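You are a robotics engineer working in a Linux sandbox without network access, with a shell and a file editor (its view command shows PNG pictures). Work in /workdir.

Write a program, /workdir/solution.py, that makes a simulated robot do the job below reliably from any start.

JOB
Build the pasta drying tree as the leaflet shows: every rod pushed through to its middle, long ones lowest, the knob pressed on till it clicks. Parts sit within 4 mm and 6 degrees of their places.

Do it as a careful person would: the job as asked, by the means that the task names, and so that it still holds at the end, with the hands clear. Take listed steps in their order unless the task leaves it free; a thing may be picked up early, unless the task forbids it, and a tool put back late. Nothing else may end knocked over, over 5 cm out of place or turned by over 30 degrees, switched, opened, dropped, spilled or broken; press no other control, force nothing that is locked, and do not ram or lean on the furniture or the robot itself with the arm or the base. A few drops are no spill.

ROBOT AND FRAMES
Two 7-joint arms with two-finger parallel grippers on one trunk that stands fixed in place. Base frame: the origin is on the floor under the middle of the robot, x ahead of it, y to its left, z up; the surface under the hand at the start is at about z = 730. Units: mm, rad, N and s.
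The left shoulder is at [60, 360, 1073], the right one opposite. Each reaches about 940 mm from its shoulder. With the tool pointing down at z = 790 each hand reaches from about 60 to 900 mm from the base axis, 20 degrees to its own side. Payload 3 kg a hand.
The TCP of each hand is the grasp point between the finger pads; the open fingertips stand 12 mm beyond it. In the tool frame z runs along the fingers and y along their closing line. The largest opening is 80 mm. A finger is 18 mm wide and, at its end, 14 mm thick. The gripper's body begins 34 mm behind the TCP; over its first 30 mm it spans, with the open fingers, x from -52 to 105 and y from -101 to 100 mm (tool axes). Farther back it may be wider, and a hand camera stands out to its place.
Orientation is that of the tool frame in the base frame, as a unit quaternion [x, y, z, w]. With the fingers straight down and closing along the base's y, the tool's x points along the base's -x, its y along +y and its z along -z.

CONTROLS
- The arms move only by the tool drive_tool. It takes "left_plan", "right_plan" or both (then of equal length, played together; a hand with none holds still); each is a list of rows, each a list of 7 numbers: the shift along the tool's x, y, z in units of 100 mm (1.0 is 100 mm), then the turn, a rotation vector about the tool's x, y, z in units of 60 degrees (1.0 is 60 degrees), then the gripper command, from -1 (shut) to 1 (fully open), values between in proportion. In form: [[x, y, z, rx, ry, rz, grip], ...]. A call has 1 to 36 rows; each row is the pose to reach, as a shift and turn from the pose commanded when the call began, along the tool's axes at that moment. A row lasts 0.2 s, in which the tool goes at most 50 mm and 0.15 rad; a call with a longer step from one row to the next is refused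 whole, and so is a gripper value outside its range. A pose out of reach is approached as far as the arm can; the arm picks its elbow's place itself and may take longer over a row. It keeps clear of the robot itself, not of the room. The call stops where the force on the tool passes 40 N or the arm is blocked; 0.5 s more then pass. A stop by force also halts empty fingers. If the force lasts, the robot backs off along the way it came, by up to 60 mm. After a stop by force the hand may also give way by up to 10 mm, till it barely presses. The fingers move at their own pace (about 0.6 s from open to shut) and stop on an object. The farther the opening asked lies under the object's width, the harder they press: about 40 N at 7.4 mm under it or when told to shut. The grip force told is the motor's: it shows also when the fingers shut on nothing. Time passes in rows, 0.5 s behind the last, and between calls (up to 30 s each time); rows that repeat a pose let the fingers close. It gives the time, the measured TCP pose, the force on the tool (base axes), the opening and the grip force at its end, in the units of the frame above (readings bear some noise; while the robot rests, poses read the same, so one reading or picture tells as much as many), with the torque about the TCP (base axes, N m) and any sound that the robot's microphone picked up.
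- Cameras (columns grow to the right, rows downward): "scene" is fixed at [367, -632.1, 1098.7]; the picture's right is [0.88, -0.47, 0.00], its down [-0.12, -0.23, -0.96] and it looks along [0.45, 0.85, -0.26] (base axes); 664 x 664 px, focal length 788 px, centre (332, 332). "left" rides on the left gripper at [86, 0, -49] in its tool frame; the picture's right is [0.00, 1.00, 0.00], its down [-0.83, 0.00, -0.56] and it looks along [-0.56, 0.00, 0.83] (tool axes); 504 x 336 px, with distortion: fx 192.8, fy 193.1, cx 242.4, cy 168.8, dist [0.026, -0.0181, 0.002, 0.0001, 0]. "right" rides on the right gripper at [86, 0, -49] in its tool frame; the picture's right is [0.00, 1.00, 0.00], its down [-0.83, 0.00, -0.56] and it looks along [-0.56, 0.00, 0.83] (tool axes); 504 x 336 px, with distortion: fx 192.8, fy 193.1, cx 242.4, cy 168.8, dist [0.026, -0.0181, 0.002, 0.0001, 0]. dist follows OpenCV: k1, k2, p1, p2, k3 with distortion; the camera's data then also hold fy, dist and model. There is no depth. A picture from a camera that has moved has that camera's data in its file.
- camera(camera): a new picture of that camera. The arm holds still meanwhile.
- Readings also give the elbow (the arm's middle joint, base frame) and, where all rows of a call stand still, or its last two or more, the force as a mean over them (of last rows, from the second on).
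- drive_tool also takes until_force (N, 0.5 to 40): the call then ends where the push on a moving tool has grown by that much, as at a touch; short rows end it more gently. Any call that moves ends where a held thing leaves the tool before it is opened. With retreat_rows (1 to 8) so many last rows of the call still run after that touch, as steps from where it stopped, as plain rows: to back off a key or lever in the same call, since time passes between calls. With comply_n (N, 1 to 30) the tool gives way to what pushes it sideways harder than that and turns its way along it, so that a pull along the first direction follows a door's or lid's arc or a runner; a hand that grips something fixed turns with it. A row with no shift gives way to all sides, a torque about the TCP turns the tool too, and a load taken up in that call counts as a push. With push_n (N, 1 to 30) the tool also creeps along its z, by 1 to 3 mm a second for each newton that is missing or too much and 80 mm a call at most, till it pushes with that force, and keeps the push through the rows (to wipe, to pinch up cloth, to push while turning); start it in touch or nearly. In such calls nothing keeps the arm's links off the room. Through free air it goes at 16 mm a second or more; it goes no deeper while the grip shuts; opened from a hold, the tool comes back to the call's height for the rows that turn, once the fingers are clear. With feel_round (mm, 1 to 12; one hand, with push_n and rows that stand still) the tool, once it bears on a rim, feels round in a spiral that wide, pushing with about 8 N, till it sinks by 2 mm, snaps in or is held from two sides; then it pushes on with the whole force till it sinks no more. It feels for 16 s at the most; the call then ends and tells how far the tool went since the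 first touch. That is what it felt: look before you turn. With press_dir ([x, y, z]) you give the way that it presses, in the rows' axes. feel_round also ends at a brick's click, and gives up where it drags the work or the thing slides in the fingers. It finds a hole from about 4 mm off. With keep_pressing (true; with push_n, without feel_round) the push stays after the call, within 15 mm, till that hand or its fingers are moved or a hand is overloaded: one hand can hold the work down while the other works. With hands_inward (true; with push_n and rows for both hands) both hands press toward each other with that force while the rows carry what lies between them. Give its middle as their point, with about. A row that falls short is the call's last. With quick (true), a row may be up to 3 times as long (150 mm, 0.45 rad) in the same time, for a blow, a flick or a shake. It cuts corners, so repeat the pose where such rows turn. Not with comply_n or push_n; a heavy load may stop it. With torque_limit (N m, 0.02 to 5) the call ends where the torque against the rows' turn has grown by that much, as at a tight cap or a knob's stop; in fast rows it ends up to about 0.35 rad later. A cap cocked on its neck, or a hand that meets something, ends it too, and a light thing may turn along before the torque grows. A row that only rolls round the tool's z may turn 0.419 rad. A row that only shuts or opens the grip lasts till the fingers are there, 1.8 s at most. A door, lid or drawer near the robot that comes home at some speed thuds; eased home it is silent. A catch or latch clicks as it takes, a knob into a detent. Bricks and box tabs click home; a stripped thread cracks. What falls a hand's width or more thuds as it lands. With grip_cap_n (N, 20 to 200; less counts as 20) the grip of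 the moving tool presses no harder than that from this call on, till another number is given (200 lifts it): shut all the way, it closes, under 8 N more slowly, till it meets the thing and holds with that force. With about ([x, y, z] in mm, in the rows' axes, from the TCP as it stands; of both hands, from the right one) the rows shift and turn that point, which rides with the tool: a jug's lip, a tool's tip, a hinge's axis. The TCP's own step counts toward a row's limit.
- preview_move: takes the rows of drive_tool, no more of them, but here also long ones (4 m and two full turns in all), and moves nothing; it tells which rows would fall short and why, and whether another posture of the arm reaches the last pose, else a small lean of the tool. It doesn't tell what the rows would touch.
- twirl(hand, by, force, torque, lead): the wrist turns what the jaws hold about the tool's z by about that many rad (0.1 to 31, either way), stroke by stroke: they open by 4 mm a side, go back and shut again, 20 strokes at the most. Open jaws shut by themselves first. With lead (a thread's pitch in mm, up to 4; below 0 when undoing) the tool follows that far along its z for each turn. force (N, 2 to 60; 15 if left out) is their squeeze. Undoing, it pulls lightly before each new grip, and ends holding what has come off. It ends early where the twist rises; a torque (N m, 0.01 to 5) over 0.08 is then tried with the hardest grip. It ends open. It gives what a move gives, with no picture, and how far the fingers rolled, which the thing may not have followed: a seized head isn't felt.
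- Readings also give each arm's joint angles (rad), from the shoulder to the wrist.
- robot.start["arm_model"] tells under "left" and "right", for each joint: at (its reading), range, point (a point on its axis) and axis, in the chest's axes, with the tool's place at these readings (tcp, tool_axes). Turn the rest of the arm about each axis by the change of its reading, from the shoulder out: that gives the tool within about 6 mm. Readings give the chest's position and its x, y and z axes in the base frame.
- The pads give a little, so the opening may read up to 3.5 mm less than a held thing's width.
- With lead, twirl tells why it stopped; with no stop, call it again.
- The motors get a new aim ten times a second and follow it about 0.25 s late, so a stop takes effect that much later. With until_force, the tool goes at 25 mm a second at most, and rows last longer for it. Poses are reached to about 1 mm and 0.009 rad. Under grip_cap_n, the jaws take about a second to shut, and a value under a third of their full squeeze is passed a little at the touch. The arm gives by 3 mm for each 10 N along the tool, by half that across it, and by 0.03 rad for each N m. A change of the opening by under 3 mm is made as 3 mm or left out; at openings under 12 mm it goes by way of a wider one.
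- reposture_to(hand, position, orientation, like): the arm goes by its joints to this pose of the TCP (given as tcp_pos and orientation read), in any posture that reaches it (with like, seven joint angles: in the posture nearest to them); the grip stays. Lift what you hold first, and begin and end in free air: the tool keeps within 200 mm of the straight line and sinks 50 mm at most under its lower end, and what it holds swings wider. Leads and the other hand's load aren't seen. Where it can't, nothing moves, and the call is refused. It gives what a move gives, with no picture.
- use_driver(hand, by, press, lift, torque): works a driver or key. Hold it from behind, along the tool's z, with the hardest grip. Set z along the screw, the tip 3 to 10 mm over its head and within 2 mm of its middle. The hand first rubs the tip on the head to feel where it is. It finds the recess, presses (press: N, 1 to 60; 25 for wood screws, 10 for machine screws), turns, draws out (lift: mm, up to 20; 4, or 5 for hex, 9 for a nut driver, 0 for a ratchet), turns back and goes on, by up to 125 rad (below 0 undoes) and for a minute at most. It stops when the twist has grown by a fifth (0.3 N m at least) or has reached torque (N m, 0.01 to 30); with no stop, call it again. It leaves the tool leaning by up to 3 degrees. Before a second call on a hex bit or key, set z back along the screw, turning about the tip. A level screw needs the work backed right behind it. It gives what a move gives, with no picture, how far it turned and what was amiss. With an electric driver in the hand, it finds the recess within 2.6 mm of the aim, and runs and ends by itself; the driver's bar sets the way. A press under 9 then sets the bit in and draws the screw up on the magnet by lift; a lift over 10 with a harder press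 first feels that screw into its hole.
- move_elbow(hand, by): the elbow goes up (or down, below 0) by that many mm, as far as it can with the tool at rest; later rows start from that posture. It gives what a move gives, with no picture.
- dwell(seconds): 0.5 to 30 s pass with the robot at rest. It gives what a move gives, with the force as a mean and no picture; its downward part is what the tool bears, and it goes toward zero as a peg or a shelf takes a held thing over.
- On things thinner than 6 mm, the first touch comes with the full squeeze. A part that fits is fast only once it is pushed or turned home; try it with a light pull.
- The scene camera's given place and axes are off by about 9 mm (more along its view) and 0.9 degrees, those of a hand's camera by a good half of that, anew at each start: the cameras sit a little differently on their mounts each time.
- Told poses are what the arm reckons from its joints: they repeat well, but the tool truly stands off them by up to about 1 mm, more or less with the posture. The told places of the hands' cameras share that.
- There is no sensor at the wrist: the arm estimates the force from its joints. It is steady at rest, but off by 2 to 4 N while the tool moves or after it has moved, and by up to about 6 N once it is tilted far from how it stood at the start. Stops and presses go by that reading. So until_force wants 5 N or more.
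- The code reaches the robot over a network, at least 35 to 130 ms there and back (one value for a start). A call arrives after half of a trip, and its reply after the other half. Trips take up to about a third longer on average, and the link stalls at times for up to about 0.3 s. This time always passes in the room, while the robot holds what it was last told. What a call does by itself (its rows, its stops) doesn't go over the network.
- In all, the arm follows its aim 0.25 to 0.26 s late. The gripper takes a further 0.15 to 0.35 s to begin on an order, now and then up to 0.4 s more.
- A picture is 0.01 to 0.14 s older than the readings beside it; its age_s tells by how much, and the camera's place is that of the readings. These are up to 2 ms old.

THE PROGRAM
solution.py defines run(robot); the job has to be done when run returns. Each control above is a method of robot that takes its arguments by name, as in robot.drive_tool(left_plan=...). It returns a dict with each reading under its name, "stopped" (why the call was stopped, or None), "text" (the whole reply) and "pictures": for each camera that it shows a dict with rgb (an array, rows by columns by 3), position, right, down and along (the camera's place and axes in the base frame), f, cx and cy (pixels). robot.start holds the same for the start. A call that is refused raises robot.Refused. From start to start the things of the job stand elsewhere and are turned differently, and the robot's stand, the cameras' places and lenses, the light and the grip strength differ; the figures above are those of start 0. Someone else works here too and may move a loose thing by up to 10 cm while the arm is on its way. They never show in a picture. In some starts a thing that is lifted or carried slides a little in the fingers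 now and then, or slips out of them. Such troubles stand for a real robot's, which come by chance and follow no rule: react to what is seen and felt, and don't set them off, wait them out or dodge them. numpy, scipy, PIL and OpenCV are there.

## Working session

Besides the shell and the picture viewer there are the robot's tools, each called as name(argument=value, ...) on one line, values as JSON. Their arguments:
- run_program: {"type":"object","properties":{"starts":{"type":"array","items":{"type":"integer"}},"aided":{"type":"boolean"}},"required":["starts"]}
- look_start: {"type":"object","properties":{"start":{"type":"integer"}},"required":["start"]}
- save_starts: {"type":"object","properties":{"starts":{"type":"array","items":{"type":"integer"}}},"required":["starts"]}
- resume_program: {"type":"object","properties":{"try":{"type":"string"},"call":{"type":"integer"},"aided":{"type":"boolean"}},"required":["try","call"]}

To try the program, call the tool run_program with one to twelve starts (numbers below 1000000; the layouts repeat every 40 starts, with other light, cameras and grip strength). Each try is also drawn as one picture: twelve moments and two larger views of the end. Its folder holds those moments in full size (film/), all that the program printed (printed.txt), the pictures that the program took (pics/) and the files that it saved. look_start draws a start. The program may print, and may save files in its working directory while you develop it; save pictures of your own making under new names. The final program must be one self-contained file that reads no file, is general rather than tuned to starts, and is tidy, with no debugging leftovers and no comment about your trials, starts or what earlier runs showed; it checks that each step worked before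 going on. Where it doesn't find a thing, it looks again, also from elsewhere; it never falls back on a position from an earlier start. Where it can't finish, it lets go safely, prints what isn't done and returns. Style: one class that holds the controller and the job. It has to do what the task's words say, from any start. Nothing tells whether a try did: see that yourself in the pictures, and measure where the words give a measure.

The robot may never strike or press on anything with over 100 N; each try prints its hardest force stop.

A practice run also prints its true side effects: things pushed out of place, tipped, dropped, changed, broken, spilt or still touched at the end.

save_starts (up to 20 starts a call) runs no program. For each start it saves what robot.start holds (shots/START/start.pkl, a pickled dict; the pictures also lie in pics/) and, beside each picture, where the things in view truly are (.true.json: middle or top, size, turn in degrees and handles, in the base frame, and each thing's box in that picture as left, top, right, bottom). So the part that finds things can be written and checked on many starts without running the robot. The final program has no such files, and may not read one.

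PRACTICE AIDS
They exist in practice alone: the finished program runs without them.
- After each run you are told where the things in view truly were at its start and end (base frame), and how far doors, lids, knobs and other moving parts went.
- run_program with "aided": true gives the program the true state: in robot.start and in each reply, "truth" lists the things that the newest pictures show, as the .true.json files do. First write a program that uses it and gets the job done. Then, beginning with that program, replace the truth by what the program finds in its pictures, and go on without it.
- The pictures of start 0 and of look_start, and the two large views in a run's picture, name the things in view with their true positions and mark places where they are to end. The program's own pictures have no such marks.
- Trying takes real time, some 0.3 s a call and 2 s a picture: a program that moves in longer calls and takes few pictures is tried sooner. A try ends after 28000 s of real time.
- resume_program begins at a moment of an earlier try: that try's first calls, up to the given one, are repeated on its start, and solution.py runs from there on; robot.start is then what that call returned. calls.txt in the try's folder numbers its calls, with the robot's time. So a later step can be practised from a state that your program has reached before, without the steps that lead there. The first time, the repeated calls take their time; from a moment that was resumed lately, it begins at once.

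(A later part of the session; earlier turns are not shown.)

```bash
cd /workdir/dev; cat p1_base.py
```

```text
"""Builds the pasta drying tree: post into the foot, six rods from the bottom up, knob on top.

Units are mm, rad and N. A pose is a 4 x 4 matrix in the robot's base frame.
"""
import contextlib
import functools
import heapq
import itertools
import re
from types import SimpleNamespace

import cv2
import numpy as np
from scipy import ndimage
from scipy.sparse import csgraph
from scipy.spatial.distance import cdist
from scipy.spatial.transform import Rotation

X, Y, Z = np.eye(3)
DEG = np.pi / 180
SIDES = ("left", "right")
CAMERAS = (*SIDES, "scene")
Setback = RuntimeError  # Raised where a step did not work and the parts have to be looked at again.

# ---------------------------------------------------------------- the kit
# Foot: origin in the middle of its top, x along the long side of the socket.
FOOT_HALF, FOOT_HEIGHT = 70.0, 30.0
SOCKET_HALF, SOCKET_BEVEL = (14.25, 10.25), 2.0
# Post: origin on the shoulder that rests on the foot, z up to the peg, x as the foot's.
POST_HALF, POST_LENGTH = 16.0, 210.0
TENON_HALF, TENON_LENGTH = (14.0, 10.0), 24.0
PEG_RADIUS, PEG_LENGTH = 5.0, 12.0
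BORE_RADIUS, BORE_BEVEL = 5.3, 1.7
# The bores from the bottom up: height, the post's axis that they follow, and their rod's colour.
BORES = ((80.0, 1, "green"), (102.0, 0, "green"), (124.0, 1, "yellow"),
         (146.0, 0, "yellow"), (168.0, 1, "red"), (190.0, 0, "red"))
# Rod: origin in its middle, z along it.
ROD_RADIUS, ROD_TIP, ROD_BEVEL = 5.0, 30.0, 1.5
ROD_LENGTH = {"green": 260.0, "yellow": 220.0, "red": 180.0}
# Knob: origin in the middle of its bored end, z to its tip; outline as (z, radius).
KNOB_OUTLINE = np.array([(0, 12.1), (14, 12.1), (22, 15.8), (30, 15.1), (38, 8.3), (41.2, 1.5)])
KNOB_BALL = 26.0
ROUND = ("knob", *ROD_LENGTH)
TABLE_Z, BOARD_Z = 730.0, 742.0
BOARD_HALF = (150.0, 370.0)
# Board: origin in the middle of its top. On it stand a wooden holder and the rack's two rails (centre, half size).
BOARD_FITTINGS = (((29, 200, 10), (30, 28, 10)), ((58, -245, 6), (5, 118, 9)), ((-58, -245, 6), (5, 118, 9)))
# Leaflet: origin in the middle of its lower edge, x away from the reader.
LEAFLET_SIZE, LEAFLET_LEAN = (420.0, 297.0), 27 * DEG

# ---------------------------------------------------------------- poses


def among(thing, things):
    return any(thing is other for other in things)


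def unit(v):
    v = np.asarray(v, float)
    return v / np.linalg.norm(v, axis=-1, keepdims=True)


def pose(position=(0, 0, 0), axes=np.eye(3)):
    T = np.eye(4)
    T[:3, :3], T[:3, 3] = axes, position
    return T


def turn(axis, angle):
    return pose(axes=Rotation.from_rotvec(np.asarray(axis, float) * angle).as_matrix())


def frame(position, z, x):
    """The pose with this z axis whose x axis is nearest to x."""
    z = unit(z)
    x = unit(x - z * np.dot(x, z))
    return pose(position, np.c_[x, np.cross(z, x), z])


def inv(T):
    return np.linalg.inv(T)


def apply(T, points):
    return np.asarray(points, float) @ T[:3, :3].T + T[:3, 3]


def shifted(T, shift):
    return pose(shift) @ T


def nudge(step):
    """The pose of a shift step[:3] and a rotation vector step[3:]."""
    return pose(step[:3], Rotation.from_rotvec(step[3:]).as_matrix())


def step_of(T):
    return np.r_[T[:3, 3], Rotation.from_matrix(T[:3, :3]).as_rotvec()]


def apart(A, B):
    """Distance and angle between two poses."""
    step = step_of(inv(A) @ B)
    return np.linalg.norm(step[:3]), np.linalg.norm(step[3:])


def between(A, B, share):
    return A @ nudge(step_of(inv(A) @ B) * share)


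def angle_between(a, b):
    return np.arccos(np.clip(np.dot(unit(a), unit(b)), -1, 1))


def swing(a, b):
    """The least turn that takes direction a to direction b."""
    axis = np.cross(a, b)
    return turn(axis / max(np.linalg.norm(axis), 1e-12), angle_between(a, b))


# ---------------------------------------------------------------- the arms
# Joint angles are those of the right arm; the left one reads the odd joints with the other sign.
JOINT_SIGN = {"left": np.array([-1, 1, -1, 1, -1, 1, -1]), "right": np.ones(7)}
LINKS = ((0, 0, 0), (0, 0, 0), (0, 0, 316), (82.5, 0, 0), (-82.5, 0, 384), (0, 0, 0), (-88, 0, 107))
FLANGE_TO_TCP = 100.0
MOUNT = pose((86, 0, -49.1), np.c_[Y, unit((-0.8269, 0, -0.5623)), unit((-0.5623, 0, 0.8269))])


def spin(axis, angles):
    """Rotation matrices about y (axis 1) or z (axis 2) for an array of angles."""
    R = np.zeros(np.shape(angles) + (3, 3))
    i, j = (axis + 1) % 3, (axis + 2) % 3
    R[..., axis, axis] = 1
    R[..., i, i] = R[..., j, j] = np.cos(angles)
    R[..., j, i] = np.sin(angles)
    R[..., i, j] = -R[..., j, i]
    return R


def link_poses(shoulder, q):
    """Poses of the seven links and of the tool, for any array of joint vectors."""
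    q = np.asarray(q, float)
    T = np.zeros(q.shape[:-1] + (8, 4, 4))
    T[..., 3, 3] = 1
    R, p = np.eye(3), shoulder
    for k, offset in enumerate(LINKS):
        p = p + R @ np.array(offset, float)
        R = R @ spin(2 - k % 2, q[..., k])
        T[..., k, :3, :3], T[..., k, :3, 3] = R, p
    T[..., 7, :3, :3], T[..., 7, :3, 3] = R, p + R[..., 2] * FLANGE_TO_TCP
    return T


def jacobian(links):
    """How the tool moves with each joint; shifts count in units of 300 mm."""
    axes = np.stack([links[..., k, :3, 2 - k % 2] for k in range(7)], -2)
    arms = links[..., 7:, :3, 3] - links[..., :7, :3, 3]
    return np.swapaxes(np.concatenate([np.cross(axes, arms) / 300, axes], -1), -1, -2)


def postures(arm, tool, step=2 * DEG):
    """All joint vectors within the joints' ranges that reach the tool pose, by the last joint."""
    q7 = np.tile(np.arange(arm.low[6], arm.high[6], step), 2)
    flipped = np.arange(len(q7)) >= len(q7) // 2
    R6 = tool[:3, :3] @ spin(2, -q7)
    wrist = tool[:3, 3] - arm.shoulder - R6 @ (LINKS[6] + Z * FLANGE_TO_TCP)
    upper, fore = np.add(LINKS[2], LINKS[3]), np.array(LINKS[4], float)
    bend = ((wrist ** 2).sum(1) - upper @ upper - fore @ fore) / (2 * np.linalg.norm(upper) * np.linalg.norm(fore))
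    q4 = angle_between(upper, fore) + np.arccos(np.clip(bend, -1, 1))
    in_fore = -(spin(1, -q4) @ upper + fore)
    in_wrist = -np.einsum("nji,nj->ni", R6, wrist)
    sine = -in_wrist[:, 1] / in_fore[:, 0]
    q5 = np.arcsin(np.clip(sine, -1, 1))
    q5 = np.where(flipped, np.pi - q5, q5)
    q6 = np.arctan2(in_fore[:, 0] * np.cos(q5), in_fore[:, 2]) - np.arctan2(in_wrist[:, 0], in_wrist[:, 2])
    R3 = R6 @ spin(1, -q6) @ spin(2, -q5) @ spin(1, -q4)
    q1, q3 = np.arctan2(R3[:, 1, 2], R3[:, 0, 2]), np.arctan2(R3[:, 2, 1], -R3[:, 2, 0])
    q = np.c_[q1, np.arccos(np.clip(R3[:, 2, 2], -1, 1)), q3, q4, q5, q6, q7][(abs(bend) < 1) & (abs(sine) < 1)]
    q = np.r_[q, q * (1, -1, 1, 1, 1, 1, 1) + np.pi * np.array((1, 0, 1, 0, 0, 0, 0))]
    q = (q - arm.low) % (2 * np.pi) + arm.low
    return q[(q < arm.high).all(1)]


def follow(arm, q, tools):
    """The joint vectors by which the arm follows these tool poses from q, or None if it can't."""
    path = []
    for tool in tools:
        for _ in range(12):
            links = link_poses(arm.shoulder, q)
            error = np.r_[(tool[:3, 3] - links[7, :3, 3]) / 300,
                          Rotation.from_matrix(tool[:3, :3] @ links[7, :3, :3].T).as_rotvec()]
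            if np.linalg.norm(error) < 3e-4:
                break
            J = jacobian(links)
            q = q + np.clip(J.T @ np.linalg.solve(J @ J.T + 2e-4 * np.eye(6), error), -0.3, 0.3)
        else:
            return None
        if (q < arm.low).any() or (q > arm.high).any():
            return None
        path.append(q)


def strain(arm, q):
    """How awkward postures are: joints near their ends, a stretched arm, an elbow low or inward."""
    room = np.minimum(q - arm.low, arm.high - q)
    elbow = link_poses(arm.shoulder, q)[..., 3, :3, 3] - arm.shoulder
    inward = -elbow[..., 1] * np.sign(arm.shoulder[1])
    return ((np.maximum(0.45 - room, 0) ** 2).sum(-1) * 12 + np.maximum(1.2 - q[..., 3], 0) ** 2 * 8
            + (np.maximum(inward - 130, 0) / 100) ** 2 + (np.maximum(120 - elbow[..., 2], 0) / 150) ** 2
            + 0.05 * (q[..., [0, 2]] ** 2).sum(-1) + 0.1 * q[..., 4] ** 2)


# ---------------------------------------------------------------- shapes and clearances
# The robot and what it holds are balls (x, y, z, radius); the room is made of rounded blocks.


def balls(xs, ys, zs, radius):
    return np.array([(x, y, z, radius) for x in xs for y in ys for z in zs], float)


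FINGER_PAD = np.r_[balls((-7, 0, 7), [2], (10, 3, -4), 2), balls((-7, 0, 7), [13.3], (10.5, 8, 5, 2, -1, -4), 2)]
FINGER = np.vstack([FINGER_PAD] + [balls((-5.5, 5.5), [y], [z], 5) for y, z in ((13, -12), (18, -18), (21, -24), (21, -30))])
PALM = np.vstack([
    balls((-9, 9), np.linspace(-92, 92, 15), [-43], 9), balls([0], np.linspace(-78, 78, 9), [-62], 24),
    balls([0], np.linspace(-72, 72, 7), [-85], 31), balls([0], (-90, 90), (-62, -82, -104), 15),
    balls([-44], (-8, 8), (-49, -62, -76), 9), balls([91], [0], [-66], 21),
    balls([45], [0], [-85], 10), balls([62], [0], [-78], 10),
    balls([0], [0], (-120, -160), 48), balls([0], (-60, 60), [-122], 33)])
ARM = {2: balls([0], [0], (-190, -90, 0), 70), 3: balls([0], (-35, 35), [0], 68),
       4: np.r_[balls([0], [0], (-290, -210), 68), balls([0], (-55, 55), (-130, -65, 0), 56)],
       5: np.r_[balls([-44], [0], [0], 55), balls([-88], [0], (-35, 10), 52)]}


def hand_balls(opening):
    finger = FINGER + (0, opening / 2, 0, 0)
    return np.vstack([finger, finger * (1, -1, 1, 1), PALM])


def moved_balls(T, shape):
    """The balls of a shape at one pose or at an array of poses."""
    centres = shape[:, :3] @ np.swapaxes(T[..., :3, :3], -1, -2) + T[..., None, :3, 3]
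    return np.concatenate([centres, np.broadcast_to(shape[:, 3:], centres.shape[:-1] + (1,))], -1)


def arm_balls(links):
    return np.concatenate([moved_balls(links[..., k, :, :], shape) for k, shape in ARM.items()], -2)


def block(T, centre, half, radius=0.0):
    return T @ pose(centre), np.array(half, float), radius


def clearance(shape, blocks):
    """The least gap between balls (last two axes) and blocks; below 0 where they overlap."""
    least = np.full(shape.shape[:-2], 500.0)
    for T, half, radius in blocks:
        out = abs((shape[..., :3] - T[:3, 3]) @ T[:3, :3]) - half
        gap = np.linalg.norm(np.maximum(out, 0), axis=-1) + np.minimum(out.max(-1), 0)
        least = np.minimum(least, (gap - shape[..., 3]).min(-1) - radius)
    return least


def arm_blocks(arm, q):
    """An arm with room to spare, as the other one sees it."""
    links = link_poses(arm.shoulder, q)
    return [block(links[7], (-10, 0, -72), (22, 82, 20), 22),
            block(links[7], (0, 0, -10), (4, max(arm.opening, arm.width) / 2 + 18, 16), 10),
            block(links[7], (60, 0, -70), (30, 0, 0), 26), block(links[7], (0, 0, -185), (0, 0, 55), 65),
            block(links[5], (-30, 0, 0), (30, 0, 0), 95), block(links[4], (0, 0, -190), (0, 0, 190), 100),
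            block(links[2], (0, 0, -150), (0, 0, 150), 100)]


def finger_blocks(tool, width):
    return [shape for side in (1, -1) for shape in (
        block(tool, (0, side * (width / 2 + 9), 2), (9, 6, 10), 1.5),
        block(tool @ pose((0, side * (width / 2 + 11), -6)) @ turn(X, side * 25 * DEG), (0, 0, -16), (10.5, 6, 18), 1.5))]


def part_blocks(kind, T):
    if kind == "board":
        return [block(T, (0, 0, -10), (*BOARD_HALF, 10))] + [block(T, centre, half) for centre, half in BOARD_FITTINGS]
    if kind == "foot":
        return [block(T, (0, 0, -FOOT_HEIGHT / 2), (FOOT_HALF, FOOT_HALF, FOOT_HEIGHT / 2))]
    if kind == "leaflet":
        return [block(T @ turn(Y, LEAFLET_LEAN), (1, 0, LEAFLET_SIZE[1] / 2), (1, LEAFLET_SIZE[0] / 2, LEAFLET_SIZE[1] / 2))]
    if kind == "post":
        return [block(T, (0, 0, POST_LENGTH / 2), (POST_HALF, POST_HALF, POST_LENGTH / 2)),
                block(T, (0, 0, -TENON_LENGTH / 2), (*TENON_HALF, TENON_LENGTH / 2)),
                block(T, (0, 0, POST_LENGTH), (0, 0, PEG_LENGTH - PEG_RADIUS), PEG_RADIUS)]
    if kind == "knob":
        return [block(T, (0, 0, KNOB_BALL), (0, 0, 0), 15.5), block(T, (0, 0, 8), (3, 3, 1), 9)]
    return [block(T, (0, 0, 0), (0, 0, ROD_LENGTH[kind] / 2 - 3), ROD_RADIUS)]


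def middle_of(kind, T):
    return apply(T, {"post": POST_LENGTH / 2, "knob": KNOB_BALL}.get(kind, 0) * Z)


def part_balls(kind):
    if kind == "post":
        return np.vstack([balls((-10, 10), (-10, 10), np.linspace(6, POST_LENGTH - 6, 14), 6.5),
                          balls((-8, 8), (-4, 4), [6 - TENON_LENGTH], 6), balls([0], [0], [POST_LENGTH + 7], 5)])
    if kind == "knob":
        return np.r_[balls([0], [0], [KNOB_BALL], 15), balls((-5, 5), (-5, 5), [6], 6)]
    half = ROD_LENGTH[kind] / 2 - ROD_RADIUS
    return balls([0], [0], np.linspace(-half, half, int(half / 5)), ROD_RADIUS)


# ---------------------------------------------------------------- steps and grasps
# A step: the kind of part, what takes it, its place on that, and how far it slides in along its -z.
STEPS = [SimpleNamespace(name="the post into the foot", kind="post", base="foot", place=np.eye(4), depth=TENON_LENGTH),
         *(SimpleNamespace(name=f"a {kind} rod into bore {number}", kind=kind, base="post", depth=ROD_LENGTH[kind] / 2 + POST_HALF,
                           place=frame(height * Z, np.eye(3)[axis], Z)) for number, (height, axis, kind) in enumerate(BORES, 1)),
         SimpleNamespace(name="the knob onto the post", kind="knob", base="post", place=pose(POST_LENGTH * Z), depth=PEG_LENGTH)]
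KIT = {"post": 1, "green": 2, "yellow": 2, "red": 2, "knob": 1}
GRIP_WIDTH = {"post": (26, 35), "knob": (20, 44), **dict.fromkeys(ROD_LENGTH, (5, 13))}
HOVER, LIFT, STAND_OFF = 80.0, 55.0, 28.0


def symmetries(kind):
    """The turns that leave a part looking the same."""
    spins = [turn(Z, angle * DEG) for angle in range(0, 360, 180 if kind == "post" else 15)]
    return spins + [turn(X, np.pi) @ T for T in spins if kind in ROD_LENGTH]


def misfit(step, base, T):
    """How far a part at T stands out of its place along the way in, how far aside, and by what angle."""
    local = inv(base @ step.place) @ T
    position, axis = local[:3, 3], local[:3, 2]
    if step.kind in ROD_LENGTH:
        return position[2], np.linalg.norm(np.cross(position, axis)), np.arccos(min(abs(axis[2]), 1))
    twist = np.arccos(min(abs(local[0, 0]), 1)) if step.kind == "post" else 0
    return position[2], np.linalg.norm(position[:2]), max(angle_between(axis, Z), twist)


def grasp(at, camera_side, tilt, back, opening, cost, section=np.eye(4)):
    """A tool pose in a part's frame: from the section's +x side at this height, tilted to point at the -z end."""
    T = section @ frame(at * Z, -X, camera_side * Z) @ turn(Y, -camera_side * tilt * DEG) @ pose(-back * Z)
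    return SimpleNamespace(pose=T, opening=opening, cost=cost)


def squared(T):
    """The pose of a rod or the post in the tool's frame once the pads have set it square between them."""
    face = max(T[:3, :2].T, key=lambda axis: abs(axis[1]))
    nearest = pose(T[:3, 3] - T[:3, 2] * (T[:3, 2] @ T[:3, 3]))
    T = nearest @ swing(face, Y * np.sign(face[1])) @ inv(nearest) @ T
    return shifted(T, -T[1, 3] * Y)


def post_sections():
    """Ways of the jaws round the post's square: pose, how far the tool stands back, opening and cost.

    At the end of its reach the hand has to lean; then one fingertip meets a face, and the other pad
    overlaps the far upper edge. Where room is short, that fingertip shoves the post aside a little.
    """
    sections = [(np.eye(4), back, 2 * (POST_HALF + slack), (back / 8) ** 2 + (9 - slack) / 4) for back in (2, 7) for slack in (9, 5)]
    leans = [(lean, 0) for lean in (8, 13, 17, 20, 23, 26)] + list(itertools.product((23, 26, 29), (4, 7, 10)))
    for (lean, shove), overlap, way in itertools.product(leans, (2, 4.5, 8, 12), (1, -1)):
        cos, sin = np.cos(lean * DEG), np.sin(lean * DEG)
        tip = np.array((POST_HALF + 2, POST_HALF - (overlap + (2 * POST_HALF + 2) * sin) / cos))
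        near, far = tip @ (cos, -sin), POST_HALF * (cos + sin) + 3
        section = pose(-way * shove * Y) @ turn(Z, way * lean * DEG) @ pose(way * (near - far) / 2 * Y)
        sections.append((section, 12 + tip @ (sin, cos), near + far, 1 + lean / 7 + 12 / overlap + shove / 5))
    return sections


@functools.cache
def grasps_of(kind):
    if kind == "post":
        return [grasp(at, side, tilt, back, opening, cost + ((at - 105) / 45) ** 2 + ((tilt - 15) / 40) ** 2 + (side < 0) * 0.3,
                      turn(Z, face * DEG) @ section)
                for k, (section, back, opening, cost) in enumerate(post_sections())
                for at, side, tilt, face in itertools.product(
                    (18, 40, 62, 84, 106, 130, 155, 185), (1, -1), range(-30, 61, 15) if k < 4 else (-15, 0, 15), (0, 90))]
    if kind == "knob":
        ways = ((0, KNOB_BALL, 31, 0), (-25, KNOB_BALL, 35, 4), (25, KNOB_BALL, 35, 4), (90, 20.5, 41, 5))
        return [grasp(0, side, tilt, back, width + 2 * slack,
                      cost + ((tilt - 30 * (skew < 90)) / 35) ** 2 + (back / 5) ** 2 + (9 - slack) / 4,
                      pose(at * Z) @ turn(X, skew * DEG))
                for (skew, at, width, cost), side, tilt, back, slack in itertools.product(
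                    ways, (1, -1), (-50, -30, *range(-10, 71, 10)), (1, 4, 7.5), (9, 5))]
    by_the_end = [grasp(at, 1, tilt, back, 2 * (ROD_RADIUS + slack),
                        ((at - 80) / 25) ** 2 + ((tilt - 15) / 10) ** 2 + ((back - 3) / 4) ** 2 + (9 - slack) / 4)
                  for at, tilt, back, slack in itertools.product((66, 80, 96, 112), (6, 15, 27), (3, 6, 8.5, 10), (9, 5))
                  if at < ROD_LENGTH[kind] / 2 - 8]
    # For a rod that lies flat in a tight place: anywhere along it, with the fingertips just under its axis.
    anywhere = [grasp(at, side, tilt, 12 + (9 * abs(np.sin(tilt * DEG)) - 3.7) / np.cos(tilt * DEG), 2 * (ROD_RADIUS + slack),
                      7 + (tilt / 30) ** 2 + (9 - slack) / 4)
                for at, side, tilt, slack in itertools.product(
                    np.arange(ROD_LENGTH[kind] / 2 - 5, 0, -13), (1, -1), (-25, 0, 20, 35, 50), (7, 3))]
    return by_the_end + anywhere


def tightness(gap, ample):
    """The cost of a small clearance."""
    return np.where(gap > 0.3, 6 * np.maximum(1 - gap / ample, 0) ** 2, np.inf)


def least_strain(arm, tool):
    return strain(arm, postures(arm, tool, 5 * DEG)).min(initial=np.inf)


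def cheapest(searches):
    """The result and cost of the cheapest search, or None. A search is a cost so far and a generator
    that yields further costs and returns its result; it is run only while it is the cheapest."""
    heap = [(cost, k, search) for k, (cost, search) in enumerate(searches) if cost < np.inf]
    heapq.heapify(heap)
    while heap:
        cost, k, search = heapq.heappop(heap)
        try:
            cost += next(search)
        except StopIteration as end:
            return end.value, cost
        if cost < np.inf:
            heapq.heappush(heap, (cost, k, search))
    return None, np.inf


def open_path(length, is_open, tries):
    """The shortest path from node 0 to node 1 whose legs are all open, or None. Shut legs get the length 0."""
    for _ in range(tries):
        _, before = csgraph.dijkstra(length, indices=1, return_predecessors=True)
        if before[0] < 0:
            break
        path = [0]
        while path[-1] != 1:
            path.append(before[path[-1]])
        shut = [(a, b) for a, b in zip(path, path[1:]) if not is_open(a, b)]
        if not shut:
            return path
        for a, b in shut:
            length[a, b] = length[b, a] = 0
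    return None
```

```bash
cd /workdir/dev; cat p2_vision.py
```

```text
# ---------------------------------------------------------------- edge models
# An edge sample is a row: point, tangent, the normals of the two faces that meet there, the way out
# of its tone, its tone, and when it shows: as an outline only, with either face, or with both faces.
OUTLINE, CREASE, INLAY = range(3)
TONES = ("wood", "white", "dark", "red", "green", "yellow")


def samples(point, tangent, face_a, face_b, tone, shows, out=None):
    vectors = np.broadcast_arrays(point, tangent, face_a, face_b, np.add(face_a, face_b) if out is None else out)
    rows = np.concatenate(vectors, -1).reshape(-1, 15)
    return np.c_[rows, np.tile((TONES.index(tone), shows), (len(rows), 1))]


def box_edges(centre, half, tone, spacing, trim=1.5, shows=CREASE):
    rows = []
    for k, a, b in itertools.product(range(3), (-1, 1), (-1, 1)):
        along, face_a, face_b = np.roll(np.eye(3), -k, 0) * ((1,), (a,), (b,))
        if half[k] > trim:
            run = np.linspace(trim - half[k], half[k] - trim, int(2 * half[k] / spacing) + 2)
            rows.append(samples(centre + (face_a + face_b) * half + run[:, None] * along, along, face_a, face_b, tone, shows))
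    return np.vstack(rows)


def ring(count, offset=0.0):
    angles = (np.arange(count) + offset) * 2 * np.pi / count
    return np.c_[np.cos(angles), np.sin(angles), np.zeros(count)]


def turned_edges(outline, tones, spacings):
    """Edges of a turned piece; its outline (z, radius) has a tone and a spacing for each stretch."""
    outline = np.array(outline, float)
    slopes = unit(np.diff(outline, axis=0))
    faces = [lambda out, s=s: out * s[0] - Z * s[1] for s in slopes]
    rows, out, coarse = [], ring(36), ring(24)
    for k, (tone, spacing) in enumerate(zip(tones, np.broadcast_to(spacings, len(tones)))):
        count = max(int((outline[k + 1, 0] - outline[k, 0]) / spacing + 0.5), 0)
        for share in (np.arange(count) + 0.5) / max(count, 1):
            z, radius = outline[k] + share * (outline[k + 1] - outline[k])
            rows.append(samples(out * radius + z * Z, Z * slopes[k, 0] + out * slopes[k, 1],
                                faces[k](ring(36, -0.5)), faces[k](ring(36, 0.5)), tone, OUTLINE))
        if k and np.cross(np.r_[slopes[k - 1], 0], np.r_[slopes[k], 0])[2] < 0:
            rows.append(samples(coarse * outline[k, 1] + outline[k, 0] * Z, np.cross(Z, coarse),
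                                faces[k - 1](coarse), faces[k](coarse), tone, OUTLINE))
    return np.vstack(rows)


def pit_edges(wall, out, up, bevel):
    """Where the dark of a bevelled hole ends: below the bevel, or on the rim where that hides the bevel."""
    return np.r_[samples(wall - up * bevel, np.cross(up, out), up, unit(up - out), "dark", INLAY, out),
                 samples(wall + out * bevel, np.cross(up, out), up, unit(up - out), "dark", OUTLINE, out)]


def bore_mouths():
    """Poses of the twelve bore mouths on the post, z out of the face."""
    return [frame(height * Z + side * POST_HALF * np.eye(3)[axis], side * np.eye(3)[axis], Z)
            for height, axis, _ in BORES for side in (1, -1)]


def edges_of(kind):
    if kind == "board":
        return box_edges(-Z * (BOARD_Z - TABLE_Z) / 2, (*BOARD_HALF, (BOARD_Z - TABLE_Z) / 2), "dark", 12, 20, OUTLINE)
    if kind == "leaflet":
        sheet = box_edges(Z * LEAFLET_SIZE[1] / 2, (0.2, LEAFLET_SIZE[0] / 2, LEAFLET_SIZE[1] / 2), "white", 12, 5, OUTLINE)
        sheet[:, :15] = (sheet[:, :15].reshape(-1, 3) @ turn(Y, LEAFLET_LEAN)[:3, :3].T).reshape(-1, 15)
        return sheet
    if kind == "foot":
        rim = box_edges(0 * Z, (*SOCKET_HALF, 0), "dark", 2, 2)
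        rim = rim[rim[:, 14] > 0]
        return np.r_[box_edges(-Z * FOOT_HEIGHT / 2, (FOOT_HALF, FOOT_HALF, FOOT_HEIGHT / 2), "white", 4, 3),
                     pit_edges(rim[:, :3], rim[:, 12:15] - Z, Z, SOCKET_BEVEL)]
    if kind == "post":
        peg = [(POST_LENGTH + 1, PEG_RADIUS), (POST_LENGTH + PEG_LENGTH - 1.2, PEG_RADIUS),
               (POST_LENGTH + PEG_LENGTH, PEG_RADIUS - 1.2), (POST_LENGTH + PEG_LENGTH, 0)]
        rows = [box_edges(Z * POST_LENGTH / 2, (POST_HALF, POST_HALF, POST_LENGTH / 2), "wood", 4),
                turned_edges(peg, ["wood"] * 3, 3)]
        tenon = box_edges(-Z * TENON_LENGTH / 2, (*TENON_HALF, TENON_LENGTH / 2), "wood", 3, 2.5, OUTLINE)
        rows.append(tenon[tenon[:, 2] < -1])
        rows += [pit_edges(apply(mouth, ring(16) * BORE_RADIUS), ring(16) @ mouth[:3, :3].T, mouth[:3, 2], BORE_BEVEL)
                 for mouth in bore_mouths()]
        return np.vstack(rows)
    if kind == "knob":
        return turned_edges([(0, 0), *KNOB_OUTLINE], ["red"] * len(KNOB_OUTLINE), 2.5)
    end, tip = ROD_LENGTH[kind] / 2, ROD_LENGTH[kind] / 2 - ROD_TIP
    half = [(tip, ROD_RADIUS), (end - ROD_BEVEL, ROD_RADIUS), (end, ROD_RADIUS - ROD_BEVEL), (end, 0)]
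    outline = [(-z, radius) for z, radius in half[::-1]] + half
    return np.vstack([turned_edges(outline, [kind] * 3 + ["wood"] + [kind] * 3, (2.5,) * 3 + (5,) + (2.5,) * 3)]
                     + [samples(ring(24) * ROD_RADIUS + side * tip * Z, np.cross(Z, ring(24)), ring(24), ring(24), kind, INLAY, -side * Z)
                        for side in (1, -1)])


EDGES = {kind: edges_of(kind) for kind in ("board", "leaflet", "foot", "post", "knob", *ROD_LENGTH)}

# ---------------------------------------------------------------- pictures
# Whatever a fit may move is a node with a pose. A chain of nodes leads from the base frame to a camera
# or to a part; a "stand" is a hand at the time of a picture.
GAMMA = 1.5  # With this power of the pixel values a blurred edge stays in its place.


def ramp(value, low, high):
    return np.clip((value - low) / (high - low), 0, 1)


def tones_of(rgb):
    """How much each pixel looks like each of the TONES."""
    hue, saturation, value = cv2.split(cv2.cvtColor(cv2.GaussianBlur(np.float32(rgb), (0, 0), 0.7), cv2.COLOR_RGB2HSV))
    hue = (hue + 60) % 360 - 60
    coloured = ramp(saturation * value, 0.035, 0.08)
    return np.dstack([
        ramp(hue, 12, 20) * ramp(hue, 48, 41) * ramp(saturation, 0.12, 0.28) * coloured,
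        ramp(saturation, 0.4, 0.24) * ramp(value, 0.28, 0.5),
        ramp(value, 0.5, 0.3),
        ramp(hue, -35, -20) * ramp(hue, 16, 9) * ramp(saturation, 0.35, 0.55) * coloured,
        ramp(hue, 70, 90) * ramp(hue, 170, 150) * ramp(saturation, 0.2, 0.38) * coloured,
        ramp(hue, 38, 43) * ramp(hue, 75, 65) * ramp(saturation, 0.35, 0.55) * ramp(value, 0.15, 0.3)]).astype(np.float32)


def make_view(picture, chain, stands, screens):
    rgb = np.asarray(picture["rgb"], np.float32) / 255
    return SimpleNamespace(rgb=rgb ** GAMMA, tones=tones_of(rgb * chain[-1].gain), chain=chain, stands=stands, screens=screens,
                           focal=np.array((picture["f"], picture.get("fy", picture["f"]))),
                           centre=np.array((picture["cx"], picture["cy"])), dist=np.array(picture.get("dist", [0.0] * 5)))


def balance_white(views, neutral):
    """Sets the gains of the views' camera so that these points come out grey."""
    colours = []
    for view in views:
        pixels, seen = project(view, neutral)
        colours.append(read(cv2.blur(view.rgb, (3, 3)), pixels[None])[0][seen] ** (1 / GAMMA) + 1e-3)
    colours = np.vstack(colours)
    colours = colours[(colours.max(1) < 0.98) & (colours.min(1) > 0.55 * colours.max(1))]
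    if len(colours) > 20:
        gain = views[0].chain[-1].gain = 1 / np.median(colours / colours.mean(1, keepdims=True), 0)
        for view in views:
            view.tones = tones_of(view.rgb ** (1 / GAMMA) * gain)


def told_pose(picture):
    return frame(picture["position"], picture["along"], np.array(picture["right"]))


def end_of(chain):
    return np.linalg.multi_dot([np.eye(4), np.eye(4)] + [node.pose for node in chain])


def chain_of(part, view):
    return [part] if part.hand is None else [view.stands[part.hand.side], part]


def project(view, points):
    """Pixels of points in the base frame, and which of them are in the picture."""
    local = apply(inv(end_of(view.chain)), points)
    x, y = np.moveaxis(np.clip(local[..., :2] / np.maximum(local[..., 2:], 1), -2, 2), -1, 0)
    k1, k2, p1, p2, k3 = view.dist
    r2 = x * x + y * y
    radial = 1 + r2 * (k1 + r2 * (k2 + r2 * k3))
    pixels = view.centre + view.focal * np.stack([x * radial + 2 * p1 * x * y + p2 * (r2 + 2 * x * x),
                                                  y * radial + 2 * p2 * x * y + p1 * (r2 + 2 * y * y)], -1)
    inside = (local[..., 2] > 15) & (r2 < 2.7) & (pixels > 2).all(-1) & (pixels < np.array(view.rgb.shape[1::-1]) - 3).all(-1)
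    return pixels, inside


def rays_of(view, pixels):
    lens = np.array([(view.focal[0], 0, view.centre[0]), (0, view.focal[1], view.centre[1]), Z])
    flat = cv2.undistortPoints(np.reshape(pixels, (-1, 1, 2)).astype(float), lens, view.dist)[:, 0]
    return unit(np.c_[flat, np.ones(len(flat))]) @ end_of(view.chain)[:3, :3].T


def read(image, pixels):
    """The image's values at a two-dimensional array of pixels."""
    return cv2.remap(image, pixels.astype(np.float32), None, cv2.INTER_LINEAR, borderMode=cv2.BORDER_REPLICATE)


def hidden(eye, points, blocks):
    """Which points lie in or behind the blocks."""
    covered = np.zeros(points.shape[:-1], bool)
    for T, half, radius in blocks:
        start, way = (eye - T[:3, 3]) @ T[:3, :3], (points - eye) @ T[:3, :3] + 1e-9
        grown = half + min(radius, max((abs(start) - half).max() - 1, 0))
        a, b = (-grown - start) / way, (grown - start) / way
        enter, leave = np.minimum(a, b).max(-1), np.maximum(a, b).min(-1)
        covered |= (enter < leave) & (enter < 1) & (leave > 0)
    return covered


def showing(view, part, scenery):
    """The edge samples of a part that the view should show; other parts of the scenery may hide some."""
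    T, eye = end_of(chain_of(part, view)), end_of(view.chain)[:3, 3]
    edges = EDGES[part.kind]
    sight = apply(inv(T), eye) - edges[:, :3]
    distance = np.linalg.norm(sight, axis=1)
    facing = np.einsum("nfk,nk->nf", edges[:, 6:12].reshape(-1, 2, 3), sight) / distance[:, None]
    front = facing > 0
    thin = (front & (facing * 30 * view.focal[0] < 4 * distance[:, None])).any(1)
    face_on = facing[:, 0] > 0.3
    chosen = np.choose(edges[:, 16].astype(int), (front[:, 0] != front[:, 1], front.any(1) & ~thin, face_on & front[:, 1]))
    if part.kind != "board":
        chosen &= face_on | (edges[:, 15] != TONES.index("dark"))
    edges = edges[chosen & (abs((sight * edges[:, 3:6]).sum(1)) < 0.998 * distance)]
    points = apply(T, edges[:, :3])
    screens = view.screens + [(B, half, radius + 0.8) for other in scenery if other is not part and other.kind != "board"
                              for B, half, radius in part_blocks(other.kind, end_of(chain_of(other, view)))]
    seen = project(view, points)[1] & ~hidden(eye, points, screens)
    if part.kind == "post":
        seen &= (edges[:, 16] == INLAY) | ~hidden(eye, points, [(*part_blocks("post", T)[0][:2], -0.1)])
    if part.kind == "knob":
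        ball, way = KNOB_BALL * Z - edges[:, :3], unit(apply(inv(T), eye) - edges[:, :3])
        seen &= ((ball * way).sum(1) < 0) | (np.linalg.norm(np.cross(ball, way), axis=1) > 13)
    return edges[seen]


def match_edges(view, part, edges, reach):
    """For each edge sample: its point, how its pixel moves across the edge with that point, how far off
    the picture's edge is, how clear that edge is (0 to 1), and its share among samples that crowd it.

    The unit is a pixel; close by it is more.
    """
    T = end_of(chain_of(part, view))
    points = apply(T, edges[:, :3])
    pixels = project(view, points)[0]
    slope = np.stack([project(view, points + 0.05 * axis)[0] - pixels for axis in np.eye(3)], -1) / 0.05
    along = unit(np.einsum("nij,nj->ni", slope, edges[:, 3:6] @ T[:3, :3].T) + 1e-9)
    across = along[:, ::-1] * (1, -1)
    across *= np.sign(np.einsum("ni,nij,nj->n", across, slope, edges[:, 12:15] @ T[:3, :3].T) + 1e-12)[:, None]
    stride = np.maximum(0.7 * np.linalg.norm(np.einsum("ni,nij->nj", across, slope), axis=1, keepdims=True), 1)
    offsets = np.arange(-int(2 * reach) - 7, int(2 * reach) + 8) / 2
    line = pixels[:, None] + offsets[:, None] * (across * stride)[:, None]
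    colour = sum(read(view.rgb, line + shift * along[:, None]) for shift in (-1, 0, 1)) / 3
    change = np.linalg.norm(ndimage.gaussian_filter1d(colour, 1.2, axis=1, order=1), axis=-1)
    contrast = change / (ndimage.gaussian_filter1d(colour.max(-1), 2, axis=1) + 0.02) ** (1 - 1 / GAMMA)
    tones = read(view.tones, line)
    tone = np.take_along_axis(tones, edges[:, 15, None, None].astype(int), 2)[..., 0]
    if part.hand and part.kind in ROD_LENGTH:  # Seen lengthwise, a rod may glare.
        grazing = abs(unit(points - end_of(view.chain)[:3, 3]) @ T[:3, 2] * edges[:, 5]) > 0.85
        tone = np.minimum(tone + grazing[:, None] * tones[..., TONES.index("white")], 1)
    inner, outer = np.roll(tone, 3, 1), np.roll(tone, -3, 1)
    plain = np.isin(edges[:, 15], (TONES.index("wood"), TONES.index("white")))[:, None]
    clear = contrast / (contrast + 0.03) * (0.15 + 0.85 * inner) * (1 - np.where(plain, 0.35, 0.7) * outer)
    peak = (change >= np.roll(change, 1, 1)) & (change > np.roll(change, -1, 1)) & (abs(offsets) <= reach + 0.5)
    best = np.argmax(peak * clear * np.exp(-0.5 * (offsets / reach) ** 2), 1).clip(1, len(offsets) - 2)
    rows = np.arange(len(best))
    before, here, after = (change[rows, best + k] for k in (-1, 0, 1))
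    off = offsets[best] + 0.25 * np.clip((after - before) / np.maximum(2 * here - before - after, 1e-6), -1, 1)
    share = 1 / np.maximum(1 - cdist(pixels, pixels) / 2, 0).sum(1)
    return points, np.einsum("ni,nij->nj", across, slope) / stride, off, clear[rows, best] * peak[rows, best], share


def fit(views, parts, free, scenery=(), reaches=(6, 4, 2.5, 1.5, 1.5)):
    """Moves the free nodes till the parts' edges lie on those of the views.

    free pairs each node with how far it may shift along and turn about its parent's axes.
    """
    means = [getattr(node, "told", node.pose) for node, _ in free]
    weights = np.concatenate([np.asarray(leeway, float) ** -2 for _, leeway in free])
    slot = {id(node): 6 * k for k, (node, _) in enumerate(free)}
    for reach in reaches:
        rows, misses, clarity = [np.zeros((0, len(weights)))], [[]], [[]]
        for view, part in itertools.product(views, parts):
            edges = showing(view, part, scenery)
            if not len(edges):
                continue
            points, slope, off, clear, share = match_edges(view, part, edges, reach)
            J = np.zeros((len(points), len(weights)))
            for sign, chain in ((1, chain_of(part, view)), (-1, view.chain)):
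                for k, node in enumerate(chain):
                    if id(node) in slot:
                        axes, pivot = end_of(chain[:k])[:3, :3], end_of(chain[:k + 1])[:3, 3]
                        J[:, slot[id(node)]:slot[id(node)] + 6] += sign * np.c_[slope @ axes, np.cross(points - pivot, slope) @ axes]
            rows.append(J), misses.append(off), clarity.append(clear * share)
        J, off, clear = np.vstack(rows), np.concatenate(misses), np.concatenate(clarity)
        drift = np.concatenate([np.r_[node.pose[:3, 3] - mean[:3, 3], step_of(node.pose @ inv(mean))[3:]]
                                for (node, _), mean in zip(free, means)])
        step = np.zeros(len(weights))
        for width in (reach, reach / 2, reach / 3, reach / 3):
            weight = clear / (1 + ((off - J @ step) / width) ** 2) ** 2 / width
            step = np.linalg.solve(J.T @ (J * weight[:, None]) + np.diag(weights), J.T @ (weight * off) - weights * drift)
        for (node, _), move in zip(free, step.reshape(-1, 6)):
            node.pose = pose(node.pose[:3, 3] + move[:3], nudge(move)[:3, :3] @ node.pose[:3, :3])
    for (node, _), mean in zip(free, means):
        if getattr(node, "kind", None) in ROUND:
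            node.pose = frame(node.pose[:3, 3], node.pose[:3, 2], mean[:3, 0])


def support(views, part, scenery=(), reach=1.0):
    """How well the views bear out a part's pose (0 to 1), and by how many edge samples."""
    total, count = 0.0, 0.0
    for view in views:
        edges = showing(view, part, scenery)
        if len(edges):
            off, clear, share = match_edges(view, part, edges, 1.5 * reach)[2:]
            total, count = total + share @ (clear * np.exp(-0.5 * (off / reach) ** 2)), count + share.sum()
    return total / (count + 10), round(count)


def credit(views, part):
    """A factor for choosing among poses: a knob's neck has to look red where it stands out from the ball."""
    total, count = 2.0, 2
    for view in views if part.kind == "knob" else ():
        T, eye = end_of(chain_of(part, view)), end_of(view.chain)[:3, 3]
        neck = apply(T, ring(8) * 8 + 3 * Z)
        pixels, seen = project(view, neck)
        seen &= ~hidden(eye, neck, view.screens)
        seen &= np.linalg.norm(np.cross(apply(T, KNOB_BALL * Z) - eye, unit(neck - eye)), axis=1) > 16
        total, count = total + seen @ read(view.tones, pixels[None])[0, :, TONES.index("red")], count + seen.sum()
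    return 0.3 + 0.7 * total / count


# ---------------------------------------------------------------- finding things
FLAT = (15, 15, 0.05, 1e-4, 1e-4, 0.1)
FREE = (8, 8, 8, 0.2, 0.2, 0.2)
PINCHED = {"post": (8, 0.6, 8, 0.025, 0.2, 0.025), **dict.fromkeys(ROD_LENGTH, (8, 0.4, 8, 0.001, 0.2, 0.005))}
RESTING = (6, 6, 0.7, 0.01, 0.01, 0.15)
STANDING = {"foot": (2, 2, 0.3, 0.003, 0.003, 0.02), "post": (2, 2, 0.4, 0.01, 0.01, 0.01)}
MOUNTED = (6, 6, 6, 0.012, 0.012, 0.012)
STAND = (0.6, 0.6, 0.6, 0.002, 0.002, 0.002)
# The least support with which a part counts as found, as seen where it is expected, and as still standing.
FOUND = {"knob": 0.22, **dict.fromkeys(("foot", "post", *ROD_LENGTH), 0.32)}
SEEN = {kind: 0.8 * level for kind, level in FOUND.items()}
STILL_THERE = 0.19


def new_part(kind, T):
    return SimpleNamespace(kind=kind, pose=T, hand=None)


def best_place(views, mix, height, pattern, yaws):
    """The level pose at this height where a pattern of rectangles (centre, half size, weight) best meets
    a mix of tones, and its score."""
    cell = 4.0
    grid = np.dstack(np.meshgrid(np.arange(350, 1400, cell), np.arange(-700, 900, cell), [height], indexing="ij"))
    total, count = 0.0, 0.3
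    for view in views:
        pixels, seen = project(view, grid)
        seen &= ~hidden(end_of(view.chain)[:3, 3], grid, view.screens)
        total, count = total + seen * read(view.tones @ np.float32([mix.get(tone, 0) for tone in TONES]), pixels), count + seen
    span = int(max(np.hypot(*np.add(np.abs(centre), half)) for centre, half, _ in pattern) / cell)
    around = np.moveaxis(np.mgrid[-span:span + 1, -span:span + 1], 0, -1) * cell
    best = (-np.inf, None)
    for yaw in yaws:
        local = around @ turn(Z, yaw)[:2, :2]
        patches = [(abs(local - centre) < half).all(-1) for centre, half, _ in pattern]
        kernel = sum(patch * weight / patch.sum() for patch, (_, _, weight) in zip(patches, pattern))
        score = cv2.filter2D(total / count, -1, kernel, borderType=cv2.BORDER_CONSTANT)
        at = np.unravel_index(score.argmax(), score.shape)
        best = max(best, (score[at], pose(grid[at]) @ turn(Z, yaw)), key=lambda pair: pair[0])
    return best


def bands(half, offset, width, weight):
    """Four rectangles along the sides of a rectangle."""
    return ([((side * (half[0] + offset), 0), (width / 2, half[1]), weight / 4) for side in (1, -1)]
            + [((0, side * (half[1] + offset)), (half[0], width / 2), weight / 4) for side in (1, -1)])


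def find_foot(views):
    pattern = bands((55, 55), -10, 40, 1) + bands((FOOT_HALF, FOOT_HALF), 25, 20, -1)
    score, T = best_place(views, {"white": 1, "dark": -1}, BOARD_Z + FOOT_HEIGHT / 2, pattern, np.arange(-45, 45, 5) * DEG)
    return new_part("foot", shifted(T, Z * FOOT_HEIGHT / 2)) if score > 0.6 else None


def find_board(views):
    pattern = bands(BOARD_HALF, -12, 20, 1) + bands(BOARD_HALF, 15, 20, -1) + [((0, 0), BOARD_HALF, 1)]
    score, T = best_place(views, {"dark": 1, "wood": -1}, BOARD_Z - 3, pattern, np.arange(-30, 31, 1.5) * DEG)
    return new_part("board", shifted(T, 3 * Z)) if score > 0.8 else None


def find_leaflet(views):
    half = LEAFLET_SIZE[0] / 2
    pattern = [((30, 0), (26, half), 1), ((-20, 0), (16, half), -0.6)] + [((20, side * (half + 35)), (20, 20), -0.2) for side in (1, -1)]
    score, T = best_place(views, {"white": 1, "wood": -1, "dark": -0.3}, TABLE_Z, pattern, np.arange(-45, 46, 3) * DEG)
    leaflet = new_part("leaflet", T)
    fit(views, [leaflet], [(leaflet, FLAT)], (), (12, 8, 6, 4, 3, 2))
    return leaflet if support(views, leaflet, (), 2)[0] > 0.15 else None


def pit_map(view):
    """How much each pixel looks like a bore: a small dark spot in wood."""
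    size = int(22 * view.focal[0] / max(np.linalg.norm(end_of(view.chain)[:3, 3] - (800, 150, 780)), 250)) | 1
    disc = cv2.getStructuringElement(cv2.MORPH_ELLIPSE, (size, size))
    light = cv2.GaussianBlur(view.rgb[..., 0], (0, 0), 0.7) + 0.01
    darker = 1 - light / cv2.morphologyEx(light, cv2.MORPH_CLOSE, disc)
    return ramp(darker, 0.3, 0.8) * ramp(cv2.blur(view.tones[..., TONES.index("wood")], (size, size)), 0.25, 0.5)


def spots(views, maps, areas, most):
    """Points on which blobs of several views agree, the surest first; areas bounds a blob's square mm."""
    lines = []
    for view, image in zip(views, maps):
        _, _, stats, centres = cv2.connectedComponentsWithStats((image > 0.45).astype(np.uint8))
        keep = (stats[1:, cv2.CC_STAT_AREA] >= 4) & (stats[1:, cv2.CC_STAT_AREA] < 6000)
        if keep.any():
            camera, rays = end_of(view.chain), rays_of(view, centres[1:][keep])
            lines.append((camera[:3, 3], rays, stats[1:, cv2.CC_STAT_AREA][keep] * (rays @ camera[:3, 2]) ** 3 / view.focal[0] ** 2))
    points = [np.zeros((0, 3))]
    for (eye_a, a, size_a), (eye_b, b, size_b) in itertools.combinations(lines, 2):
        cosine, base_a, base_b = a @ b.T, (a @ (eye_b - eye_a))[:, None], b @ (eye_b - eye_a)
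        far_a = (base_a - cosine * base_b) / (1.000001 - cosine ** 2)
        far_b = cosine * far_a - base_b
        on_a, on_b = eye_a + a[:, None] * far_a[..., None], eye_b + b * far_b[..., None]
        good = (np.linalg.norm(on_a - on_b, axis=-1) < 4) & (abs(cosine) < 0.985) & (far_a > 0) & (far_b > 0)
        for area in (size_a[:, None] * far_a ** 2, size_b * far_b ** 2):
            good &= (area > areas[0]) & (area < areas[1])
        points.append((on_a + on_b)[good] / 2)
    points = np.vstack(points)
    points = points[(abs(points - (750, 100, 870)) < (400, 850, 143)).all(1)]
    found = []
    while len(points) and len(found) < most:
        near = np.linalg.norm(points[:, None] - points, axis=-1) < 5
        group = near[near.sum(1).argmax()]
        found.append(points[group].mean(0))
        points = points[np.linalg.norm(points - found[-1], axis=1) > 7]
    return found


def probe(views, maps, points, normals=None):
    """How far the maps bear out sets of points (sets, points, 3), summed over the views that face them."""
    total = 0.0
    for view, image in zip(views, maps):
        eye = end_of(view.chain)[:3, 3]
        pixels, seen = project(view, points)
        seen &= ~hidden(eye, points, view.screens)
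        if normals is not None:
            seen &= (unit(eye - points) * normals).sum(-1) > 0.35
        total = total + (seen * (read(image, pixels) - 0.25)).sum(1)
    return total


def post_guesses(views):
    maps = [pit_map(view) for view in views]
    guesses = []
    for a, b in itertools.permutations(spots(views, maps, (20, 260), 30), 2):
        if abs(np.linalg.norm(b - a) - (BORES[2][0] - BORES[0][0])) < 4:
            level = frame(a, b - a, Z if abs(unit(b - a)[2]) < 0.7 else X)
            guesses += [level @ turn(Z, roll) @ pose((1 - POST_HALF, 0, -height)) @ turn(Z, axis * np.pi / 2)
                        for roll in np.arange(12) * 30 * DEG for height, axis, _ in BORES[:4]]
    guesses = [T for T in guesses if TABLE_Z - 8 < (moved_balls(T, part_balls("post")) @ (0, 0, 1, -1)).min() < BOARD_Z + 40]
    if not guesses:
        return []
    mouths = np.array(guesses)[:, None] @ np.array(bore_mouths())
    score = probe(views, [cv2.dilate(image, np.ones((3, 3))) for image in maps], mouths[..., :3, 3] - mouths[..., :3, 2], mouths[..., :3, 2])
    return [guesses[k] for k in np.argsort(-score)]


def rod_guesses(views, kind):
    maps = [np.ascontiguousarray(view.tones[..., TONES.index(kind)]) for view in views]
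    return [frame((a + b) / 2, b - a, Z + 0.01 * X) for a, b in itertools.combinations(spots(views, maps, (60, 800), 12), 2)
            if abs(np.linalg.norm(b - a) - ROD_LENGTH[kind] + ROD_TIP) < 9]


def knob_guesses(views, scenery):
    maps = [np.ascontiguousarray(view.tones[..., TONES.index("red")]) for view in views]
    ways = [*(ring(8) - 0.09 * Z), Z]
    rods = [shape for rod in scenery if rod.kind == "red" and rod.hand is None for shape in part_blocks(rod.kind, rod.pose)]
    return [frame(spot, way, Z + 0.01 * X) @ pose(-22 * Z) for spot in spots(views, maps, (550, 2400), 12)
            if clearance(np.r_[spot, 0][None], rods) > 8 for way in ways]


def same_place(a, b):
    tilt = abs(a.pose[:3, 2] @ b.pose[:3, 2]) if a.kind in ROD_LENGTH else a.pose[:3, 2] @ b.pose[:3, 2]
    return np.linalg.norm(middle_of(a.kind, a.pose) - middle_of(b.kind, b.pose)) < 7 and tilt > 0.95


def find_parts(views, kind, scenery):
    """The parts of a kind that the views show and the scenery doesn't hold yet, the surest first."""
    guesses = post_guesses(views) if kind == "post" else knob_guesses(views, scenery) if kind == "knob" else rod_guesses(views, kind)
    tried, found = [other for other in scenery if other.kind == kind], []
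    for T in guesses:
        part = new_part(kind, T)
        if len(found) < 18 and not any(same_place(part, other) for other in tried):
            tried.append(new_part(kind, T))
            fit(views, [part], [(part, FREE)], scenery, (4, 3, 2, 1.5))
            part.support = support(views, part, scenery)[0]
            found.append(part)
    if kind == "post" and found:
        best = max(found, key=lambda part: part.support)
        best.support = refit(views, best, FREE, scenery)
    kept = [other for other in scenery if other.kind == kind]
    known = len(kept)
    for part in sorted(found, key=lambda part: -part.support * credit(views, part)):
        if part.support > FOUND[kind] and not any(same_place(part, other) for other in kept):
            kept.append(part)
    return kept[known:]


def swung_poses(views, rod):
    """The likeliest poses of a held rod that may have swung and slid in the fingers, going by its coloured tips."""
    swings = np.array([turn(Y, angle * DEG) for angle in np.arange(-90, 90, 1.5)])
    poses = swings[:, None] @ rod.pose @ np.array([pose(shift * Z) for shift in range(-30, 31, 5)])
    tips = np.outer((1, -1), ROD_LENGTH[rod.kind] / 2 - np.linspace(2, ROD_TIP - 2, 5)).ravel()
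    score = 0.0
    for view in views:
        points = moved_balls(view.stands[rod.hand.side].pose @ poses, balls([0], [0], tips, 0))[..., :3]
        colour = cv2.blur(view.tones[..., TONES.index(rod.kind)], (3, 3))
        score = score + probe([view], [colour], points.reshape(-1, len(tips), 3)).reshape(poses.shape[:2])
    peaks = score == ndimage.maximum_filter(score, (5, 3))
    return list(poses[peaks][np.argsort(-score[peaks])[:8]])


def other_poses(views, part):
    """Poses to which a part may have slid in the fingers, or with which it could be mistaken."""
    T = part.pose
    if part.kind == "knob":
        ball = pose(middle_of("knob", T))
        return [ball @ turn(Y if part.hand else Z, angle * DEG) @ inv(ball) @ T for angle in (-25, 25, -55, 55, -100, 100, 180)]
    poses = [T @ pose(shift * Z) for shift in (-9, 9)]
    if part.kind in ROD_LENGTH:
        return poses + (swung_poses(views, part) if part.hand else [])
    screws = [T @ pose(k * (BORES[1][0] - BORES[0][0]) * Z) @ turn(Z, k * np.pi / 2) for k in (-1, 1, 0, -2, 2, -3, 3)]
    if part.hand:
        return screws[:2] + [turn(Y, angle * DEG) @ slid for angle in (0, -4, 4, -9, 9, -15, 15, -23, 23, -33, 33) for slid in (T, *poses)]
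    flip = frame((BORES[0][0] + BORES[-1][0]) * Z, -Z, Y)
    return poses if T[2, 2] > 0.9 else poses + screws[:5] + [screw @ flip for screw in screws]


def loosened(part, leeway=FREE):
    """A part with its leeway for a fit. A held rod or post is first set square between the pads."""
    if part.hand and part.kind in PINCHED:
        part.pose, leeway = squared(part.pose), PINCHED[part.kind]
    return part, leeway


def refit(views, part, leeway, scenery):
    """Fits a part from its pose and from other likely ones, keeps the best, and gives its support."""
    results = []
    for k, part.pose in enumerate([part.pose, *other_poses(views, part)]):
        fit(views, [part], [loosened(part, leeway)], scenery)
        score = support(views, part, scenery)[0]
        results.append((score * credit(views, part) + 0.04 * (k == 0), score, part.pose))
    _, score, part.pose = max(results, key=lambda result: result[0])
    return score
```

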